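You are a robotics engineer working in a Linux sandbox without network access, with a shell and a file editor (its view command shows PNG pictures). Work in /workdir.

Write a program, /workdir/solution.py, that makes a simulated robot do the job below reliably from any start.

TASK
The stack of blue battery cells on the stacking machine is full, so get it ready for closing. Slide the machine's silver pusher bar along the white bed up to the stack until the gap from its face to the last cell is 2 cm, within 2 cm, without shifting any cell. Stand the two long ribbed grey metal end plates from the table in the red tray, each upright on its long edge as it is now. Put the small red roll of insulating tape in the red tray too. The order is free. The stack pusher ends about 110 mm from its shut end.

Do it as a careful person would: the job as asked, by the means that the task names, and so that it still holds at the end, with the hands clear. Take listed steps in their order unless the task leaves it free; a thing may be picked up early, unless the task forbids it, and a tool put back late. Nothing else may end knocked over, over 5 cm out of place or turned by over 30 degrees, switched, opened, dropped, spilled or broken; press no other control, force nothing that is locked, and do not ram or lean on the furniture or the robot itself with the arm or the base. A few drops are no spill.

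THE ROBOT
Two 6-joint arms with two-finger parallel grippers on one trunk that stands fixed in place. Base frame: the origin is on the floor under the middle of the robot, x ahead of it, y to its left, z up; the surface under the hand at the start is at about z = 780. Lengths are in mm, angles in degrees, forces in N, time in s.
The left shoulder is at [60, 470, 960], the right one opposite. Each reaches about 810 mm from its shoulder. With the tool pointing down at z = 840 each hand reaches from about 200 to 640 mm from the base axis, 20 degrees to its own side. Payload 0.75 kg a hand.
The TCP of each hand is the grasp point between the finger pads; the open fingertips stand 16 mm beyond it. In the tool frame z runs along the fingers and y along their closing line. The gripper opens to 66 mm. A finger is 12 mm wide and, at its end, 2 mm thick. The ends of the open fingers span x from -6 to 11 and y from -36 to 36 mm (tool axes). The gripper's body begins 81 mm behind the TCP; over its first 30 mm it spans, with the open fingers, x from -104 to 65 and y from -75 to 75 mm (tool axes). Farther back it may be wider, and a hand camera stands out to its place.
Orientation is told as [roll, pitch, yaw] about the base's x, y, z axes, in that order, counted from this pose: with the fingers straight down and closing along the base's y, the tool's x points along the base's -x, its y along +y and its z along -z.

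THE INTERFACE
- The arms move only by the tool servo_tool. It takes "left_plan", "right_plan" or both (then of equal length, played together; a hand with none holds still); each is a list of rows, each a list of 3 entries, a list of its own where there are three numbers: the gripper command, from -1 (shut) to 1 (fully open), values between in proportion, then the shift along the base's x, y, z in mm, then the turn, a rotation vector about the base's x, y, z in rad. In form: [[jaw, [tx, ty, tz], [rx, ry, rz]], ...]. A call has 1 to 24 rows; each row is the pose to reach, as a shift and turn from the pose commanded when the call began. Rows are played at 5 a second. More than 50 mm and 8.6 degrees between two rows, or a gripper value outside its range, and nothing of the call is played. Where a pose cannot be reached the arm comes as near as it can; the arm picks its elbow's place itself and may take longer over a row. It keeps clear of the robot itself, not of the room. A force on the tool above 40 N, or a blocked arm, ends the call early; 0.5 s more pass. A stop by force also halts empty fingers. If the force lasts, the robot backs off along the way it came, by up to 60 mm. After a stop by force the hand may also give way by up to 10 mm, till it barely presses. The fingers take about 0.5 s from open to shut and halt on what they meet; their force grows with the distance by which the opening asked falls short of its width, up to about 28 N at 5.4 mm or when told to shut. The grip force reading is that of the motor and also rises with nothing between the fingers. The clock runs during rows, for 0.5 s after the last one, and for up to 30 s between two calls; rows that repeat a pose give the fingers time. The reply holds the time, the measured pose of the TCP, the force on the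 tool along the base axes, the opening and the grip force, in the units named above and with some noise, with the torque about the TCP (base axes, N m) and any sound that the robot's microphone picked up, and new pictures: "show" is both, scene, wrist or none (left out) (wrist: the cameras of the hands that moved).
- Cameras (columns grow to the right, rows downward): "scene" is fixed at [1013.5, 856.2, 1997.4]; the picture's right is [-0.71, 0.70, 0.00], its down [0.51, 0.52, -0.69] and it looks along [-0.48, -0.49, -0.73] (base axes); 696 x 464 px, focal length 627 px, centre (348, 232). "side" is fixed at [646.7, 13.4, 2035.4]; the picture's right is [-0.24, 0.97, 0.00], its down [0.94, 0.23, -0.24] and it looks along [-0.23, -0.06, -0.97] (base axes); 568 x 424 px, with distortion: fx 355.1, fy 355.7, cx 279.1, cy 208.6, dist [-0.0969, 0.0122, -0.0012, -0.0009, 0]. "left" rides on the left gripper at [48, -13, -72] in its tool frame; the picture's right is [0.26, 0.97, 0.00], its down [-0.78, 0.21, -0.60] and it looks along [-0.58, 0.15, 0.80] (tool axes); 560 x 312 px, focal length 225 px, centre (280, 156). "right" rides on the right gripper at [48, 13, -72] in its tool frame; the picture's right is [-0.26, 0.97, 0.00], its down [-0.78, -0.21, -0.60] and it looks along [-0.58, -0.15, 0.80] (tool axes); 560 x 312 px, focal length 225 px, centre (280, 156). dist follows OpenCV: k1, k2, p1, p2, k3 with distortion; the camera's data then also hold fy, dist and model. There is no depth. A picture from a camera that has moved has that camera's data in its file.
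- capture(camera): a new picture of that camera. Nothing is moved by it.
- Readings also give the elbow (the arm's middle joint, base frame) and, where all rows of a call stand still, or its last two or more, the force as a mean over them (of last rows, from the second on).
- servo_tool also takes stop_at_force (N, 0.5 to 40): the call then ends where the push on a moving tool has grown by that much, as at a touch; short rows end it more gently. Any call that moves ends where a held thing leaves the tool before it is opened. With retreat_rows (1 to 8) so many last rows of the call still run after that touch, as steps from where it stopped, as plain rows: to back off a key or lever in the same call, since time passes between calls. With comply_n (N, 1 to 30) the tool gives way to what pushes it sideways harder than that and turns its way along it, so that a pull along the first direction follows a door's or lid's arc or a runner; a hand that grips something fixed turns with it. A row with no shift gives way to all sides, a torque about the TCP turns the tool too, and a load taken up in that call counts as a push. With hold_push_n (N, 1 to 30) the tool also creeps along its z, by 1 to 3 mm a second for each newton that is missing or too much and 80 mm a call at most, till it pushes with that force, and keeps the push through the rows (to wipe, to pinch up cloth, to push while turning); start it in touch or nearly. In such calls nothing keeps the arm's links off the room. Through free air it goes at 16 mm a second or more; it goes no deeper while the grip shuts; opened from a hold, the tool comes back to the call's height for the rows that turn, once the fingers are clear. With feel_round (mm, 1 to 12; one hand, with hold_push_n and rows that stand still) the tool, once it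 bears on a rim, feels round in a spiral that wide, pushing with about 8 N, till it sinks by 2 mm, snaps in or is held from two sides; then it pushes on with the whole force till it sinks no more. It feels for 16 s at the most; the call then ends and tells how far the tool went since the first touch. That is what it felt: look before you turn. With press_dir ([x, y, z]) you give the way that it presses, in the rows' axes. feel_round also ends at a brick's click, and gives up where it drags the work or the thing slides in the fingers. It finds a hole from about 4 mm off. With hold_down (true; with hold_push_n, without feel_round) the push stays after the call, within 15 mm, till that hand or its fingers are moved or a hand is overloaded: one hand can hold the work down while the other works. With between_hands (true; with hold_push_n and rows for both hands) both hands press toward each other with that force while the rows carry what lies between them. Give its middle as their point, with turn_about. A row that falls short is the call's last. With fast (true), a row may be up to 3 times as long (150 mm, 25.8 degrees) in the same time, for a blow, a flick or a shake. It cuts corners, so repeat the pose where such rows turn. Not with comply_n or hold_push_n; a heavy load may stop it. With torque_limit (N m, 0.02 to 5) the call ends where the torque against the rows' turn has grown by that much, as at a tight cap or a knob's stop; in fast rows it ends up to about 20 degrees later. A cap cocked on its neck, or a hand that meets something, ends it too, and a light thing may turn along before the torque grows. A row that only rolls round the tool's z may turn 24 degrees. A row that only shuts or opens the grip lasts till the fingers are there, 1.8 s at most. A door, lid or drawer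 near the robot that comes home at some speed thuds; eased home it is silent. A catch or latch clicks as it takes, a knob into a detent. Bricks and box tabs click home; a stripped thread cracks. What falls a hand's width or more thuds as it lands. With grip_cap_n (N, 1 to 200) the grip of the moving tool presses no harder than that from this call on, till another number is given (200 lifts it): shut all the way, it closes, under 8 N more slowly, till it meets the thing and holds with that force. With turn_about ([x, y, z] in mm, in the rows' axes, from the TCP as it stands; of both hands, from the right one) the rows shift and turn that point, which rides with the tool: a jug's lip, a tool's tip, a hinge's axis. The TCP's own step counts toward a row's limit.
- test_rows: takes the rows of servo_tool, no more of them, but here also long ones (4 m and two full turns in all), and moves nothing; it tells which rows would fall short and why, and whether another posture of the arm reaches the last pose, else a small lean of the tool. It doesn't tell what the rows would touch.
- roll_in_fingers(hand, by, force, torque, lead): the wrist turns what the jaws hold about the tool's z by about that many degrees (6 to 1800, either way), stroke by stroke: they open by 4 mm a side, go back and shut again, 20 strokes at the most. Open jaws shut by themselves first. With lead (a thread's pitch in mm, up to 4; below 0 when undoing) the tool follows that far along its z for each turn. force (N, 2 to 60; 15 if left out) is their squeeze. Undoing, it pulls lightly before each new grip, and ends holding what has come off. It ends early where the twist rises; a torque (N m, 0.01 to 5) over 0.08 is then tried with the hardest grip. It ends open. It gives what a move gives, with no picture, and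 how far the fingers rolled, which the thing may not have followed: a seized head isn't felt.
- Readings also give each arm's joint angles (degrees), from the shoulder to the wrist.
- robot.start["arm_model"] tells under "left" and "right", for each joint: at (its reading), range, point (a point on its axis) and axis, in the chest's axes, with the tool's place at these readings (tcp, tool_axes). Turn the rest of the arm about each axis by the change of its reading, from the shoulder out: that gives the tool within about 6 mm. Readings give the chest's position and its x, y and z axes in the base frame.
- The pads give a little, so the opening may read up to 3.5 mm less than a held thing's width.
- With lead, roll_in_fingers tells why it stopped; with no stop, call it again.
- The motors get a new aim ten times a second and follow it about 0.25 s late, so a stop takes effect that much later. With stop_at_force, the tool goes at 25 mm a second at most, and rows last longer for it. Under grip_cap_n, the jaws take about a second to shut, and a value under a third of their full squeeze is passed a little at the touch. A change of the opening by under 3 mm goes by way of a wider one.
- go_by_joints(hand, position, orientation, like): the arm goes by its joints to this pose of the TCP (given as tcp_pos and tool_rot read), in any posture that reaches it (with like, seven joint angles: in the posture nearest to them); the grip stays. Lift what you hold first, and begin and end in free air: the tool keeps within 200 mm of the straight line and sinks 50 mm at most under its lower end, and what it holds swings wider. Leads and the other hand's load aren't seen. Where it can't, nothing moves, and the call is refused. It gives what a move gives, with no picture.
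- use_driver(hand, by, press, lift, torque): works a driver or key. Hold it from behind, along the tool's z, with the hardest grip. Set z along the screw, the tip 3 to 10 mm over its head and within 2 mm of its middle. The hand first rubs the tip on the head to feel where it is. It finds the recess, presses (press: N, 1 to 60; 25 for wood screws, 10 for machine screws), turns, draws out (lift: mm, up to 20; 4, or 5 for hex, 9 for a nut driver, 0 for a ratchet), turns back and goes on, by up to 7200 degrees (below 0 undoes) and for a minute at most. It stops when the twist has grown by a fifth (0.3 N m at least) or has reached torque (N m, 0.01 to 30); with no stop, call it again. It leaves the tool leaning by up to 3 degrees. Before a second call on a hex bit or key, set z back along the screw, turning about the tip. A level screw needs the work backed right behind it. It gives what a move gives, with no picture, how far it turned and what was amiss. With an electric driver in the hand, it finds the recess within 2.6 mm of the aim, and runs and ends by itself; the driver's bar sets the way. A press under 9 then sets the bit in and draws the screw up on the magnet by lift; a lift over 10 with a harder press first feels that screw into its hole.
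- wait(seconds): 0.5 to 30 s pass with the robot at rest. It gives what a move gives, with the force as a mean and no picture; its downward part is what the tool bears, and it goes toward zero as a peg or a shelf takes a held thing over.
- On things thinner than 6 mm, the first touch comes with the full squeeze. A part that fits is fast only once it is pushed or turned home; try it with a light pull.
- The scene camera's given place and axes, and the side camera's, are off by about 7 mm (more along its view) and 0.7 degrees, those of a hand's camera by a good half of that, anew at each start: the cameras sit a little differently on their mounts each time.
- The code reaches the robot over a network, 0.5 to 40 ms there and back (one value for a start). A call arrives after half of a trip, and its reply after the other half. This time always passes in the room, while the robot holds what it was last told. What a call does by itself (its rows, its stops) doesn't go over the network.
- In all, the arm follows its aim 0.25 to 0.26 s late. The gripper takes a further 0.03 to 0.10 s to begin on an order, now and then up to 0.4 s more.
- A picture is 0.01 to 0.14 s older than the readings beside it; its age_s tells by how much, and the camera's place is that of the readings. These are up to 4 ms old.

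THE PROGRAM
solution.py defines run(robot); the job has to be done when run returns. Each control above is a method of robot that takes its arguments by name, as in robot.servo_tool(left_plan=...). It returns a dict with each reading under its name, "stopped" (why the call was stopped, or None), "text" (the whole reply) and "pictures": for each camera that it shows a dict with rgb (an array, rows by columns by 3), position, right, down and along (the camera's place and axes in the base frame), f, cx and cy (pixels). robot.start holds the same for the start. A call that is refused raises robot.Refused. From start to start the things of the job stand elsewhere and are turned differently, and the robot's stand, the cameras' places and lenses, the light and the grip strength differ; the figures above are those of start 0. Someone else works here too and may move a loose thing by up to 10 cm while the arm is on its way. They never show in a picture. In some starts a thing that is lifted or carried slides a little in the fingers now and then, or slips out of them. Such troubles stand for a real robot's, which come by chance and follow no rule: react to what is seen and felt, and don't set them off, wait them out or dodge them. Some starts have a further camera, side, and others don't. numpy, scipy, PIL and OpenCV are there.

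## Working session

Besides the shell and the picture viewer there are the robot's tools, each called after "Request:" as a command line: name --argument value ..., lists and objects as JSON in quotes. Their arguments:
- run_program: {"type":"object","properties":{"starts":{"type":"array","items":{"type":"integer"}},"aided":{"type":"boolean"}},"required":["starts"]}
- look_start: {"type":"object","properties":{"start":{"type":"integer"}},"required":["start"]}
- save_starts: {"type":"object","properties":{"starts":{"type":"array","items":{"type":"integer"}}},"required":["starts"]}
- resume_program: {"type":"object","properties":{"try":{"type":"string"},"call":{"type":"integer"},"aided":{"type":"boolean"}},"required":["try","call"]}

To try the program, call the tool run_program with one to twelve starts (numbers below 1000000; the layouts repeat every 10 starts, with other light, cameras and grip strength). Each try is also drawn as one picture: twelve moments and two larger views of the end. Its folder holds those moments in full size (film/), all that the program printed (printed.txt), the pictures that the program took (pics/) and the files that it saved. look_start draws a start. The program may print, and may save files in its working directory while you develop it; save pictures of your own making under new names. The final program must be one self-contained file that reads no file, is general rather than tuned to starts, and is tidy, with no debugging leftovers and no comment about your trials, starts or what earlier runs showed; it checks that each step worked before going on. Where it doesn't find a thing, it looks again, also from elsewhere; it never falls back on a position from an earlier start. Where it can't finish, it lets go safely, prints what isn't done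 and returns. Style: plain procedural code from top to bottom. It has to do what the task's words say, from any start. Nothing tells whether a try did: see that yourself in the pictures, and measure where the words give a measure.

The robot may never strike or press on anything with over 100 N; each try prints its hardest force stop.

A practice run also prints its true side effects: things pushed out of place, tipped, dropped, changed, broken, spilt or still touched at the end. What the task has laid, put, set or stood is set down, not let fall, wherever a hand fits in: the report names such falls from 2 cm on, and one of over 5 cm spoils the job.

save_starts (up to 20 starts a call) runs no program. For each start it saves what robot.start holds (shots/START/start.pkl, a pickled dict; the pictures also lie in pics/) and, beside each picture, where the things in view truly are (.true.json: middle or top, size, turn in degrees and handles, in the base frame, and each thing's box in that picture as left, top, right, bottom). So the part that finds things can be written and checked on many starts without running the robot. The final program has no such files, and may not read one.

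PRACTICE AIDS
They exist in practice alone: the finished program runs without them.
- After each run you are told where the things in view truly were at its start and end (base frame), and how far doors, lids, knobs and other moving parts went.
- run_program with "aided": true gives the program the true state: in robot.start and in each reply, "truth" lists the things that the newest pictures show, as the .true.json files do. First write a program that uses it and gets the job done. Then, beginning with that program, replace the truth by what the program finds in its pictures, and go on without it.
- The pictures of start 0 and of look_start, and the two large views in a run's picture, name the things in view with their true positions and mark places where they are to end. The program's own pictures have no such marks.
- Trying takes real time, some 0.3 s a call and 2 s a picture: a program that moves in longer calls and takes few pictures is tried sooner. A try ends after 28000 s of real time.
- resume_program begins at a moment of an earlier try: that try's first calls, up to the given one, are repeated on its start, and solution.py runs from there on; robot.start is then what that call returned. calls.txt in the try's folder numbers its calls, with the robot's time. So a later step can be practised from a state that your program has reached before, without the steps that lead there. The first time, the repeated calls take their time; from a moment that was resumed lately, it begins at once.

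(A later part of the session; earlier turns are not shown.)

```bash
cd /workdir; f=runs/004_start0/trace.txt; grep -n -E 'calibrate|mount|TROUBLE' $f | cut -c1-150; grep -E '# (scene )?tape' $f | sed -n 1,13p; n=$(grep -n 'plate way' $f | head -1 | cut -d: -f1); sed -n "$((n+2)),$((n+72))p" $f | grep -v 'plate?' | sed -E 's/ r\[[^]]*\]//; s/ l t[0-9]+//' | cut -c1-140
```

```text
1:   # mount left [-4.6 0.33 3.8] 0.99
2:   # mount right [-5.5 0.57 4.0] 0.82
7:   # calibrate right [394.2 107.5 782.1 172.1 0.93 -0.03 -1.9] 0.96 0.63
153:   # TROUBLE stow_tape the tape is not found
207:   # TROUBLE stow_tape the tape is not found
261:   # TROUBLE stow_tape the tape is not found
315:   # TROUBLE stow_tape the tape is not found
369:   # TROUBLE stow_tape the tape is not found
375:   # calibrate left [388.8 100.9 780.9 172.0 2.5 -1.8 1.4] 0.88 0.81
   # scene tape [402.0 -140.0 780.0 0.00 0.98]
   # scene tape [402.0 -142.0 780.0 0.00 0.97]
   # tape tape_outline [388.0 -144.0 782.1 0.00 0.98] [387.7 -143.5 780.7 8.0 -0.09 0.01 -0.01] 0.63 1.00
   # tape tape_outline [406.0 -186.0 782.1 0.00 0.15] [407.1 -186.8 782.2 0.00 0.02 -0.01 0.00] 0.08 1.00
   # tape core_outline [386.0 -144.0 786.1 0.00 0.99] [384.6 -144.2 788.3 -0.01 0.02 0.26 -0.00] 0.75 1.00
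   # tape core_outline [396.0 -18.0 786.1 0.00 0.29] [395.4 -19.8 786.1 0.00 0.02 -0.00 0.00] 0.17 1.00
   # tape tape_outline [388.0 -144.0 782.1 0.00 0.98] [389.1 -143.2 778.1 -2.9 -0.03 -0.21 0.00] 0.61 1.00
   # tape tape_outline [412.0 -184.0 782.1 0.00 0.15] [412.5 -185.0 782.1 0.00 0.04 0.02 0.00] 0.07 1.00
   # tape core_outline [386.0 -144.0 786.1 0.00 0.99] [384.6 -144.3 788.1 -0.02 -0.00 0.24 0.00] 0.75 1.00
   # tape core_outline [414.0 -18.0 786.1 0.00 0.28] [414.0 -18.6 786.2 0.00 0.00 0.01 0.00] 0.06 1.00
   # tape tape_outline [596.2 195.5 782.1 0.00 0.21] [595.0 195.1 782.2 -0.00 -0.03 0.03 -0.00] 0.20 1.00
   # tape tape_outline [372.2 273.5 782.1 0.00 0.19] [373.8 273.6 782.3 0.00 -0.14 0.01 0.00] 0.18 1.00
   # tape core_outline [370.2 267.5 786.1 0.00 0.43] [372.3 268.3 786.3 0.00 -0.09 0.03 0.00] 0.36 1.00
166 d[0 0 -45.0] p[359.8 386.7 893.1] F[3 0 6] o42.2
167 d[0 0 0] p[359.8 386.7 891.7] F[2 0 6] o42.2 PIC TRUE plate [353.0, 400.0, 816.0] 0.0 0
168 d[-6 7 -12.0] p[353.7 391.9 880.7] F[ 2 -1  6] o42.2
169 d[-0 2 -12.0] p[353.4 395.4 869.3] F[ 1 -2  6] o42.2
170 d[-0 -1 -12.0] p[353.9 395.1 858.0] F[2 1 6] o42.2
171 d[-1 -1 -12.0] p[352.8 394.1 845.5] F[3 1 6] o42.2
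172 d[1 -0 -10.0] p[353 394.1 835.1] F[ 2 -1  6] o42.2
173 d[0 0 0] p[353 394.2 834.7] F[2 0 8] o25.8
174 d[0 0 0] p[353 394.2 834.7] F[2 1 8] o25.8 PIC TRUE plate [353.0, 400.0, 816.0] 0.0 0
   # hold [1.8 -1.3 -1.1 -1.0 -0.11 -0.51] 0.86 1
   # held at [352.2 397.8 816.3] -87.29 1.01
175 d[0 -0 12.0] p[345.6 394.8 835.5] F[ -5   1 -10] o25.8
176 d[8 -1 12.0] p[352.7 392.4 844.3] F[ -3   0 -14] o25.8
177 d[1 2 6.0] p[354.1 394.1 848.9] F[ -1   0 -15] o25.8
178 d[-1 -0 2.0] p[354.1 394 851.5] F[  1   0 -14] o25.8
179 d[0 0 0] p[354.3 394 851.7] F[  2  -1 -14] o25.8 PIC TRUE plate [354.0, 401.0, 833.0] 0.0 3
   # hold [0.55 0.00 -0.47 -0.43 0.15 -0.36] 0.88 1
   # held at [352.9 398.2 833.9] -86.93 1.10
180 d[-1 0 25.0] p[353.1 394.3 875.2] F[  1   0 -15] o25.8
181 d[0 -0 25.0] p[353.6 394.3 899.7] F[  0   1 -15] o25.8
182 d[-0 -0 25.0] p[355.8 393.8 925.2] F[  1   0 -15] o25.8
183 d[-2 0 1.0] p[355.4 394 927.5] F[  4   0 -13] o25.8
184 d[-2 0 -1.0] p[355.6 393.7 929.4] F[15 -2 -5] o25.8
185 d[-2 0 -3.0] p[353.3 394 926.7] F[15 -2 -4] o26.1
186 d[41 -282 -2.0] p[391.7 115.1 924.6] F[-14  15  -7] o25.9
187 capture {'camera': 'scene'}
   # watch [398.7 110.5 779.8 172.0 0.89] [403.7 110.5 779.8 172.0 0.88]
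188 d[0 0 0] p[392 114.7 924.5] F[-13  14  -8] o25.9 PIC TRUE plate [389.0, 117.0, 903.0] 80.0 1
   # hold [-0.20 1.8 2.9 0.32 -0.28 0.45] 0.88 1
   # held at [388.1 116.3 903.7] -8.37 0.53
   # tray below [389.0 102.1 780.7 -7.7 -0.43 0.03 -0.01] [0.16 1.2 -0.19 0.34] 0.88 0.06
189 d[2 -4 -10.0] p[393.3 112 914.7] F[-13  16  -5] o25.9
190 d[1 -1 -10.0] p[395.8 108.9 907.2] F[-3  5  0] o25.9
191 d[-2 2 -6.0] p[395.2 108.8 902.7] F[ 3 -3  2] o25.9
192 d[-1 2 -1.0] p[394.4 109.8 900.1] F[ 4 -5  1] o25.9
193 d[-0 1 2.0] p[393.2 110.9 898.2] F[ 6 -7  0] o25.9
194 d[1 -0 3.0] p[392.3 111.9 898.3] F[-10   9  -7] o25.9
195 d[2 -1 3.0] p[393.6 111.8 902.0] F[-13  12  -7] o25.9
196 d[0 0 0] p[393.7 111.7 902.1] F[-13  11  -7] o25.9 PIC TRUE plate [390.0, 114.0, 881.0] 81.0 1
   # hold [-0.30 -0.22 -0.21 -0.09 0.01 -0.01] 0.90 1
   # held at [389.8 113.2 881.6] -7.64 1.34
   # tray below [389.0 102.2 780.7 -7.4 -0.42 0.00 -0.01] [0.17 1.3 -0.23 0.67] 1.00 0.05
197 d[0 -1 -10.0] p[396.5 109.1 901.2] F[ 2 -3  2] o25.9
198 d[-3 2 -10.0] p[394.8 111.3 891.0] F[ 2 -2  1] o25.9
199 d[-1 -0 -10.0] p[394.6 111.7 882.0] F[ 2 -3  1] o25.9
200 d[-1 -1 -10.0] p[394.8 111.5 872.0] F[ 3 -2  2] o25.9
201 d[-1 -0 -5.0] p[393.1 110.6 867.4] F[ 3 -2  2] o25.9
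202 d[0 0 0] p[392.6 111 866.4] F[ 3 -3  2] o25.9 PIC TRUE plate [389.0, 112.0, 845.0] 81.0 1
   # hold [0.25 0.10 0.19 0.12 0.02 -0.03] 0.91 1
   # held at [388.8 112.4 845.6] -7.25 0.47
   # tray below [389.1 103.1 781.0 -7.1 -0.59 0.16 -0.02] [0.29 2.2 0.13 0.93] 0.85 0.10
203 d[2 1 -10.0] p[393.4 110.3 857.9] F[ 2 -2  2] o25.9
204 d[1 1 -10.0] p[393.8 111.4 847.0] F[ 2 -3  2] o25.9
205 d[0 0 -7.0] p[394.2 111.3 842.0] F[ 1 -2  3] o25.9
206 d[-0 0 -2.0] p[394.4 111.3 841.8] F[ 7 -9 12] o25.9
207 d[-0 0 -2.0] p[394.5 111.2 841.7] F[ 8 -9 13] o25.9
208 d[-0 1 -2.0] p[394.6 111.2 841.6] F[ 7 -9 14] o25.9
209 d[-0 1 -2.0] p[394.6 111.3 841.6] F[ 8 -8 16] o25.9
210 d[0 0 0] p[394.7 111.3 841.6] F[ 7 -8 16] o25.6 PIC TRUE plate [391.0, 112.0, 820.0] 81.0 0
   # hold [-0.05 -0.34 0.10 0.05 0.40 0.08] 0.92 1
   # held at [391.0 112.0 820.7] -7.19 0.50
   # foot -1.34
211 d[0 0 0] p[393.3 112.8 835.8] F[ 2 -3  6] o41.9
212 d[0 0 15.0] p[388.6 117.1 835.8] F[-6  6 -5] o41.9
213 d[5 -4 15.0] p[394.4 112.1 850.6] F[-7  5 -5] o41.9
214 d[-1 1 15.0] p[393.1 113.9 857.4] F[-2  1 -8] o41.9
215 d[0 -1 15.0] p[394.1 112.8 872.5] F[-2  1 -8] o41.9
216 d[-1 0 8.0] p[394.1 112.8 880.9] F[-1  1 -8] o41.9
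217 capture {'camera': 'scene'}
```

```bash
cd /workdir && cat dev/p1_base.py
```

```text
"""Puts the tape and both end plates in the red tray and slides the pusher up to the cell stack.

Things are found by fitting their known outlines to the edges in a picture. Lengths are in mm,
angles in degrees, and poses are 4 x 4 matrices in the base frame. The frame of a thing lies in
the middle of its foot, with x along its length.
"""
import itertools

import cv2
import numpy as np
from scipy.spatial.transform import Rotation

# The robot.
TOOL_DOWN = np.diag([-1.0, 1.0, -1.0])
UPPER_ARM, FOREARM, WRIST_TO_TCP = 306, 300, 200
FULL_OPENING = 66

# The things.
TABLE_Z = 780
TRAY_HALF = np.array([164, 99])
TRAY_HEIGHT, TRAY_WALL = 50, 4
PLATE_HALF = np.array([150, 13])
PLATE_HEIGHT = 72
TAPE_RADIUS, TAPE_CORE, TAPE_HEIGHT = 31, 19.3, 19
WANTED_GAP = 20


class Trouble(Exception):
    """A step did not work."""


# ---------------------------------------------------------------- geometry

def turn(*rotation_vector):
    return Rotation.from_rotvec(rotation_vector, degrees=True).as_matrix()


def frame(position, axes):
    pose = np.eye(4)
    pose[:3, :3], pose[:3, 3] = axes, position
    return pose


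def standing(x, y, z, yaw=0):
    return frame([x, y, z], turn(0, 0, yaw))


def tool_at(position, roll, pitch, yaw):
    axes = Rotation.from_euler("xyz", [roll, pitch, yaw], degrees=True).as_matrix()
    return frame(position, axes @ TOOL_DOWN)


def about(pivot, axes):
    return frame(pivot - axes @ pivot, axes)


def raised(pose, height):
    return standing(0, 0, height) @ pose


def apply(pose, points):
    return np.asarray(points, float) @ pose[:3, :3].T + pose[:3, 3]


def seen_from(pose, points):
    return (np.asarray(points, float) - pose[:3, 3]) @ pose[:3, :3]


def heading(vector):
    return np.degrees(np.arctan2(vector[1], vector[0]))


def wrap(angle, period=360):
    return (angle + period / 2) % period - period / 2


def tilt_of(pose):
    return np.degrees(np.arccos(np.clip(pose[2, 2], -1, 1)))


def apart(first, second):
    return np.linalg.norm(first[:2, 3] - second[:2, 3])


def box(xs, ys, zs):
    return np.array(list(itertools.product(xs, ys, zs)), float)


def block(half, bottom, top):
    return box((-half[0], half[0]), (-half[1], half[1]), (bottom, top))


def ring(radius, z):
    angles = np.linspace(0, 2 * np.pi, 36, endpoint=False)
    return np.column_stack([radius * np.cos(angles), radius * np.sin(angles), np.full(36, z)])


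PLATE_BODY = block(PLATE_HALF, 0, PLATE_HEIGHT)
TAPE_BODY = np.vstack([ring(TAPE_RADIUS, 0), ring(TAPE_RADIUS, TAPE_HEIGHT)])


# ---------------------------------------------------------------- outlines
# An outline gives, for each colour channel, short pieces of edge in the thing's frame as a camera
# at `eye` sees them. In the picture, the channel is stronger to the right of each piece.

def chain(corners, spacing):
    pieces = []
    for start, end in zip(corners[:-1], corners[1:]):
        count = max(1, round(np.linalg.norm(np.subtract(end, start)) / spacing))
        line = np.linspace(start, end, count + 1)
        pieces += zip(line[:-1], line[1:])
    return np.array(pieces)


def loop(corners, spacing):
    return chain([*corners, corners[0]], spacing)


def silhouette(corners, eye, spacing):
    flat = (corners - eye)[:, :2] / (eye[2] - corners[:, 2:])
    order = cv2.convexHull(flat.astype(np.float32), clockwise=True, returnPoints=False)
    return loop(corners[order.ravel()], spacing)


def tray_outline(eye):
    return {"red": silhouette(block(TRAY_HALF, 3, TRAY_HEIGHT), eye, 8)}


def core_outline(eye):
    """The cardboard core of the tape, which also shows against the red tray."""
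    return {"red": loop(ring(TAPE_CORE, TAPE_HEIGHT), 9)}


def tape_outline(eye):
    return {"red": np.vstack([core_outline(eye)["red"], silhouette(TAPE_BODY, eye, 9)])}


def plate_outline(eye):
    """The five dark pockets between the ribs of an upright end plate."""
    pockets = [(-147, -81.4, -6, 10), (-74.5, -28.5, 10, 10), (-23, 23, 10, 10),
               (28.5, 74.5, 10, 10), (81.4, 147, 10, -6)]
    z = PLATE_HEIGHT
    return {"light": np.vstack([loop([(x0, -10, z), (x1, -10, z), (x1, y1, z), (x0, y0, z)], 5)
                                for x0, x1, y0, y1 in pockets])}


def finger_outline(eye):
    """The ends of the fully open fingers, in the tool frame."""
    edge = np.array([[-15, 3.7, -20], [-2.3, 0.2, 15], [7.5, 0.2, 15], [7.5, 2, 15], [13.4, 15.5, -15]])
    edge[:, 1] += FULL_OPENING / 2
    return {"light": np.vstack([chain(edge * [1, -1, 1], 2), chain(edge[::-1], 2)])}


# ---------------------------------------------------------------- pictures

def make_view(picture):
    rgb = cv2.GaussianBlur(picture["rgb"].astype(np.float32), (0, 0), 0.6)
    red, green, blue = rgb.transpose(2, 0, 1)
    channels = {"light": 0.5 * np.log(rgb.mean(2) + 15),
                "red": 2 * np.clip((red - green) / (red + green + 40), 0, 0.35)}
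    axes = np.column_stack([picture["right"], picture["down"], picture["along"]])
    return dict(picture, channels=channels, pose=frame(picture["position"], axes))


def project(view, points):
    local = seen_from(view["pose"], points)
    depth = np.maximum(local[..., 2], 1.0)
    x, y = local[..., 0] / depth, local[..., 1] / depth
    if view.get("dist") is not None:
        k1, k2, p1, p2, k3 = view["dist"]
        rr = x * x + y * y
        gain = 1 + rr * (k1 + rr * (k2 + rr * k3))
        x, y = (x * gain + 2 * p1 * x * y + p2 * (rr + 2 * x * x),
                y * gain + 2 * p2 * x * y + p1 * (rr + 2 * y * y))
    pixels = np.stack([view["cx"] + view["f"] * x, view["cy"] + view.get("fy", view["f"]) * y], -1)
    return np.clip(pixels - 0.5, -9999, 9999)


def sample(view, channel, pixels):
    return cv2.remap(view["channels"][channel], pixels.astype(np.float32), None, cv2.INTER_LINEAR,
                     borderValue=np.nan)


def blank_out(view, corners):
    """Marks the part of the picture that a convex body covers as unseen."""
    covered = np.zeros(view["rgb"].shape[:2], np.uint8)
    cv2.fillConvexPoly(covered, cv2.convexHull(project(view, corners).round().astype(np.int32)), 1)
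    for image in view["channels"].values():
        image[covered > 0] = np.nan


def search(view, outline, centre, reach, yaws, cell, count=1):
    """Tries an outline all over a level area. Gives the best places as rows of x, y, z, yaw, score."""
    eye, centre = view["pose"][:3, 3], np.asarray(centre, float)
    poses = [standing(*centre, yaw) for yaw in yaws]
    shapes = [{channel: apply(pose, edges) for channel, edges in outline(seen_from(pose, eye)).items()}
              for pose in poses]
    level = max(edges[..., 2].max() for edges in shapes[0].values())
    for shape in shapes:
        for channel, edges in shape.items():
            on_level = eye + (edges - eye) * (level - eye[2]) / (edges[..., 2:] - eye[2])
            shape[channel] = (on_level - centre)[..., :2] / cell
    rim = 2 + int(max(abs(edges).max() for shape in shapes for edges in shape.values()))
    nx, ny = (np.broadcast_to(reach, 2) / cell).astype(int)
    x, y = np.mgrid[-nx - rim:nx + rim + 1, -ny - rim:ny + rim + 1] * cell
    pixels = project(view, np.dstack([centre[0] + x, centre[1] + y, np.full(x.shape, level)]))
    scores = np.zeros((len(yaws), 2 * nx + 1, 2 * ny + 1), np.float32)
    for channel in shapes[0]:
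        slope = np.nan_to_num(np.gradient(cv2.GaussianBlur(sample(view, channel, pixels), (3, 3), 0.6)))
        slope /= np.hypot(np.hypot(*slope), 0.03)
        for score, shape in zip(scores, shapes):
            along = shape[channel][:, 1] - shape[channel][:, 0]
            normals = along[:, ::-1] * [1, -1] / (np.linalg.norm(along, axis=1, keepdims=True) + 1e-9)
            normals /= len(normals) * len(shape)
            for (i, j), (a, b) in zip(shape[channel].mean(1).round().astype(int) + rim, normals.tolist()):
                window = slope[:, i:i + 2 * nx + 1, j:j + 2 * ny + 1]
                score += a * window[0] + b * window[1]
    best, found = scores.max(0), []
    for _ in range(count):
        i, j = np.unravel_index(best.argmax(), best.shape)
        found.append([centre[0] + (i - nx) * cell, centre[1] + (j - ny) * cell, centre[2],
                      yaws[scores[:, i, j].argmax()], best[i, j]])
        cv2.circle(best, (int(j), int(i)), int(15 / cell), -1, -1)
    return np.array(found)


def find_edges(view, channel, edges, reach):
    """Looks across each piece of edge. Gives the pixel found, the normal, the contrast and if it shows."""
    ends, middle = project(view, edges), project(view, edges.mean(1))
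    along = ends[:, 1] - ends[:, 0]
    normals = along[:, ::-1] * [-1, 1] / (np.linalg.norm(along, axis=1, keepdims=True) + 1e-9)
    steps = np.arange(-reach - 1, reach + 1.1, 0.25)
    profile = sample(view, channel, middle[:, None] + steps[:, None] * normals[:, None])
    rise = np.nan_to_num(profile[:, 8:] - profile[:, :-8])
    best = (rise * (1 - 0.5 * (steps[4:-4] / max(reach, 5)) ** 2)).argmax(1)
    return (middle + steps[best + 4, None] * normals, normals, rise.max(1),
            np.isfinite(profile[:, len(steps) // 2]))


def fit(view, outline, place, start, mean, spread, reaches):
    """Adjusts the values, kept near their mean, till the outline at place(values) lies on the edges.

    Gives the values, the share of the shown outline that matches, and the share that shows.
    """
    values = np.array(start, float)
    prior = np.diag(1 / np.square(spread, dtype=float))
    for reach in reaches:
        pose = place(values)
        shape = outline(seen_from(pose, view["pose"][:3, 3]))
        points = np.vstack(list(shape.values())).mean(1)
        measured = [find_edges(view, channel, apply(pose, edges), reach) for channel, edges in shape.items()]
        found, normals, contrast, shown = map(np.concatenate, zip(*measured))
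        clear = contrast > 0.045
        for _ in range(3):
            nudged = np.vstack([values, values + 0.01 * np.eye(len(values))])
            pixels = project(view, [apply(place(each), points) for each in nudged])
            misses = ((pixels - found) * normals).sum(2)
            slopes = (misses[1:] - misses[0]) / 0.01
            weighted = slopes * clear / (1 + (3 * misses[0] / reach) ** 2) ** 2 / (reach / 2) ** 2
            values -= np.linalg.solve(weighted @ slopes.T + prior,
                                      weighted @ misses[0] + prior @ (values - mean))
    matches = clear & shown & (abs(misses[0]) < 1.3)
    dbg_fit(view, found, matches, shown)  #DBG
    return values, matches.sum() / max(shown.sum(), 1), shown.mean()
```

```bash
cd /workdir && cat dev/p2_move.py
```

```text
# ---------------------------------------------------------------- moving

def new_arm(robot, hand):
    """What is known of an arm. `skew` turns the read tool to the true one; `mount` shifts its camera."""
    side = 1 if hand == "left" else -1
    arm = {"robot": robot, "hand": hand, "side": side, "reply": robot.start, "opening": FULL_OPENING,
           "shoulder": np.add(robot.start["chest position"], [60, 470 * side, 0]),
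           "skew": np.zeros(3), "mount": None, "scene_offset": None, "load": None}
    arm["aim"] = read_pose(arm)
    return arm


def reading(arm, name):
    return arm["reply"][f"{arm['hand']}_{name}"]


def read_pose(arm):
    return tool_at(reading(arm, "tcp_pos"), *reading(arm, "tool_rot"))


def true_pose(arm):
    pose = read_pose(arm)
    return about(pose[:3, 3], turn(*arm["skew"])) @ pose


def as_read(arm, pose):
    return about(pose[:3, 3], turn(*-arm["skew"])) @ pose


def bearing(arm, point):
    return heading(point - arm["shoulder"])


def tool_angles(arm, pose):
    """Roll, pitch and yaw, with the yaw counted the way that the last joint can turn."""
    roll, pitch, yaw = Rotation.from_matrix(pose[:3, :3] @ TOOL_DOWN).as_euler("xyz", degrees=True)
    ahead = bearing(arm, pose[:3, 3])
    return np.array([roll, pitch, ahead + wrap(yaw - ahead)])


def reachable(arm, pose, spare=0):
    pose = as_read(arm, pose)
    wrist = apply(pose, [0, 0, -WRIST_TO_TCP]) - arm["shoulder"]
    span, outward = np.linalg.norm(wrist), np.linalg.norm(wrist[:2])
    if outward < 150 or span > UPPER_ARM + FOREARM - 10 - spare:
        return False
    droop = np.arccos((FOREARM ** 2 + span ** 2 - UPPER_ARM ** 2) / (2 * FOREARM * span))
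    rise = np.arctan2(wrist[2], outward) - droop
    forearm = np.append(np.cos(rise) * wrist[:2] / outward, np.sin(rise))
    bend = np.degrees(np.arccos(forearm @ pose[:3, 2]))
    return 15 < bend < 121 and abs(tool_angles(arm, pose)[2] - heading(wrist)) < 155


def play(arm, aim, speed=1.0, **options):
    """Sends the hand straight to a pose as the motors read it. Tells whether nothing stopped it."""
    start, end = (np.append(pose[:3, 3], tool_angles(arm, pose)) for pose in (arm["aim"], aim))
    length = max(np.linalg.norm((end - start)[:3]) / 40, np.linalg.norm((end - start)[3:]) / 7)
    line = np.linspace(start, end, max(1, int(np.ceil(length / speed))) + 1)[1:]
    jaw = 2 * arm["opening"] / FULL_OPENING - 1
    for part in np.array_split(line, (len(line) + 23) // 24):
        poses = [tool_at(row[:3], *row[3:]) for row in part]
        rows = [[jaw, (pose - arm["aim"])[:3, 3].tolist(),
                 Rotation.from_matrix(pose[:3, :3] @ arm["aim"][:3, :3].T).as_rotvec().tolist()]
                for pose in poses]
        arm["reply"] = arm["robot"].servo_tool(**{arm["hand"] + "_plan": rows}, **options)
        if arm["reply"]["stopped"] or "out of reach" in arm["reply"]["text"]:
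            arm["aim"] = read_pose(arm)
            return False
        arm["aim"] = poses[-1]
    return True


def move(arm, pose, speed=1.0):
    if not play(arm, as_read(arm, pose), speed):
        raise Trouble(f"the {arm['hand']} arm was stopped: {arm['reply']['stopped'] or 'out of reach'}")


def set_jaws(arm, opening, **options):
    """Moves the fingers alone. Gives the opening that they come to."""
    arm["opening"] = opening
    play(arm, arm["aim"], **options)
    return reading(arm, "opening")


def travel(arm, pose):
    """Takes the empty hand to a pose by a way that passes over the things on the table."""
    safe_z = TABLE_Z + PLATE_HEIGHT + 70
    here = true_pose(arm)
    if here[2, 3] < safe_z - 15:
        move(arm, raised(here, safe_z - here[2, 3]), 0.6)
    arm["opening"] = FULL_OPENING
    move(arm, raised(pose, max(0, safe_z - pose[2, 3])))
    if pose[2, 3] < safe_z:
        move(arm, pose)


def creep(arm, pose, stride=12):
    """Goes up or down to a pose in strides, each making up for what the soft joints fell short by.

    It ends early where the hand bears on something. Gives how far above the pose it ended.
    """
    goal = as_read(arm, pose)
    strides = int(np.ceil(abs(goal[2, 3] - read_pose(arm)[2, 3]) / stride))
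    for _ in range(strides + 4):
        here = read_pose(arm)[:3, 3]
        left = goal[:3, 3] - here
        if abs(left).max() < 1.2 or (left[2] < 0 and reading(arm, "wrist_force")[2] > 18):
            break
        step = np.append(left[:2], np.clip(left[2], -stride, stride))
        lead = np.clip(arm["aim"][:3, 3] - here, -12, [12, 12, 25])
        if not play(arm, frame(here + step + lead, goal[:3, :3]), 0.2):
            raise Trouble(f"the {arm['hand']} hand was stopped: {arm['reply']['stopped'] or 'out of reach'}")
    return read_pose(arm)[2, 3] - goal[2, 3]


def park(arm):
    travel(arm, tool_at(arm["shoulder"] + [230, -40 * arm["side"], 140], 0, 0, 0))


# ---------------------------------------------------------------- looking

def calibrate_mount(arm):
    """Finds how the hand camera sits on its mount from where the open fingers show."""
    view, tool = make_view(arm["reply"]["pictures"][arm["hand"]]), read_pose(arm)
    steps = np.arange(-13.5, 14, 1.5)
    shifts = box(steps, steps, steps)
    ends = project(view, apply(tool, finger_outline(None)["light"] - shifts[:, None, None]))
    along = ends[:, :, 1] - ends[:, :, 0]
    across = 2.5 * along[..., ::-1] * [-1, 1] / np.linalg.norm(along, axis=2, keepdims=True)
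    rise = sample(view, "light", ends.mean(2) + across) - sample(view, "light", ends.mean(2) - across)
    start = shifts[np.clip(np.nan_to_num(rise), -0.3, 0.3).sum(1).argmax()]
    mount, match, _ = fit(view, finger_outline, lambda shift: tool @ standing(*-shift),
                          start, np.zeros(3), [6, 6, 6], (3, 2))
    trace("mount", arm["hand"], mount, match)  #DBG
    if match > 0.7:
        arm["mount"] = mount


def hand_view(arm):
    """The newest picture of a hand camera, with its true place and without the fingers."""
    view, tool = make_view(arm["reply"]["pictures"][arm["hand"]]), true_pose(arm)
    view["pose"] = tool @ standing(*arm["mount"]) @ np.linalg.inv(read_pose(arm)) @ view["pose"]
    finger = np.vstack([box((-3, 8), (-0.5, 3), [16]), box((-22, 18), (1, 26), [-38])])
    knuckle = box((-22, 19), (18, 75), (-24, -38))
    for part, side in itertools.product((finger, knuckle), (-1, 1)):
        blank_out(view, apply(tool, (part + [0, reading(arm, "opening") / 2, 0]) * [1, side, 1]))
    return view


def look(arm):
    play(arm, arm["aim"], show="wrist")
    if arm["mount"] is None:
        calibrate_mount(arm)
    if arm["mount"] is None:
        raise Trouble(f"the {arm['hand']} camera does not show the fingers clearly")
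    return hand_view(arm)


def look_at(arm, point, distance, yaw):
    """Takes a picture, from as steeply above as the arm can, with the point between the fingers."""
    toward = np.array([-0.55, 0.15 * arm["side"], 0.82])
    for pitch in range(20, -41, -5):
        pose = tool_at(point, 0, pitch, yaw) @ standing(*-distance * toward)
        if reachable(arm, pose, 15):
            travel(arm, pose)
            return look(arm)
    raise Trouble(f"the {arm['hand']} hand cannot get a view of {np.round(point)}")


def refine(arm, view, outline, start, spread=(20, 20, 3, 10, 1, 1, 0.3), reaches=(4, 2, 2)):
    """Fits x, y, z and yaw of a level thing, and a rest of the hand's skew, to a hand picture."""
    pivot = true_pose(arm)[:3, 3]
    start = np.append(start[:4], [0, 0, 0])
    return fit(view, outline, lambda values: about(pivot, turn(*-values[4:])) @ standing(*values[:4]),
               start, start, spread, reaches)


def fixed_view(robot, camera="scene"):
    return make_view(robot.capture(camera=camera)["pictures"][camera])


def watch_tray(robot, world):
    """The tray's x, y, z and yaw as the scene camera has them now."""
    view, last = fixed_view(robot), world["scene_tray"]
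    if last is None:
        found = search(view, tray_outline, [400, 0, TABLE_Z], (250, 600), np.arange(0, 180, 3), 5)[0]
    else:
        found = search(view, tray_outline, last[:3], 200, last[3] + np.arange(-90, 90, 3), 5)[0]
        unmoved = search(view, tray_outline, last[:3], 0, last[3:], 5)[0]
        trace("watch", found, unmoved)  #DBG
        if found[4] < max(unmoved[4] + 0.06, 0.35):
            return last
    if found[4] < 0.35:
        raise Trouble("the red tray is not in view")
    spread = [20, 20, 15 if last is None else 0.1, 5]
    world["scene_tray"] = fit(view, tray_outline, lambda values: standing(*values),
                              found[:4], found[:4], spread, (4, 2, 2))[0]
    trace("scene tray", world["scene_tray"], found[4])  #DBG
    return world["scene_tray"]


def calibrate_on_tray(arm, world):
    """Looks at the tray to find the hand's skew and how far off the scene camera is for this arm."""
    seen = watch_tray(arm["robot"], world)
    middle = np.array([*seen[:2], TABLE_Z])
    for swing in (0, -30, 30):
        arm["skew"] = np.zeros(3)
        view = look_at(arm, middle + [0, 0, TRAY_HEIGHT], 230, bearing(arm, middle) + swing)
        pivot, starts = true_pose(arm)[:3, 3], []
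        for skew in box((-5, -2.5, 0, 2.5, 5), (-5, -2.5, 0, 2.5, 5), [0]):
            skewed = dict(view, pose=about(pivot, turn(*skew)) @ view["pose"])
            found = search(skewed, tray_outline, middle, 70, seen[3] + np.arange(-9, 10, 3), 6)[0]
            starts.append([*found[:4], *skew, found[4]])
        values, match, shown = fit(
            view, tray_outline, lambda each: about(pivot, turn(*-each[4:])) @ standing(*each[:4]),
            max(starts, key=lambda each: each[7])[:7], [*middle, seen[3], 0, 0, 0],
            [40, 40, 5, 0.7, 4, 4, 3], (8, 5, 3, 2))
        trace("calibrate", arm["hand"], values, match, shown)  #DBG
        if match > 0.65 and shown > 0.45 and np.allclose(watch_tray(arm["robot"], world), seen, atol=2):
            arm["skew"], arm["scene_offset"], arm["table"] = values[4:], values[:4] - seen, values[2]
            return
    raise Trouble(f"the {arm['hand']} camera does not find the tray")


def tray_pose(arm, world):
    return standing(*watch_tray(arm["robot"], world) + arm["scene_offset"])


def find_tape(arm, view, tray, near, reach):
    """The tape's pose on the table or in the tray, or None."""
    for outline, z in ((tape_outline, arm["table"]), (core_outline, arm["table"] + TRAY_WALL)):
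        for found in search(view, outline, [*near[:2], z], reach, [0], 2, 2):
            values, match, shown = refine(arm, view, outline, found)
            trace("tape", outline.__name__, found, values, match, shown)  #DBG
            if found[4] > 0.4 and match > 0.75 and shown > 0.5:
                return standing(*values[:3])
    return None


def find_plates(arm, view, near, reach, yaws=range(0, 360, 2), floor=0):
    """The poses of the upright end plates in a hand picture, the clearest first."""
    fits = []
    for found in search(view, plate_outline, [*near[:2], arm["table"] + floor], reach, yaws, 2, 6):
        if found[4] > 0.2:
            values, match, shown = refine(arm, view, plate_outline, found, reaches=(3, 2, 2))
            trace("plate?", found, values, match, shown)  #DBG
            if match > 0.6 and shown > 0.5:
                fits.append((match * np.sqrt(shown), standing(*values[:4])))
    plates = []
    for _, plate in sorted(fits, key=lambda each: -each[0]):
        if all((abs(seen_from(other, plate[:3, 3])[:2]) > [290, 20]).any() for other in plates):
            plates.append(plate)
    return plates
```

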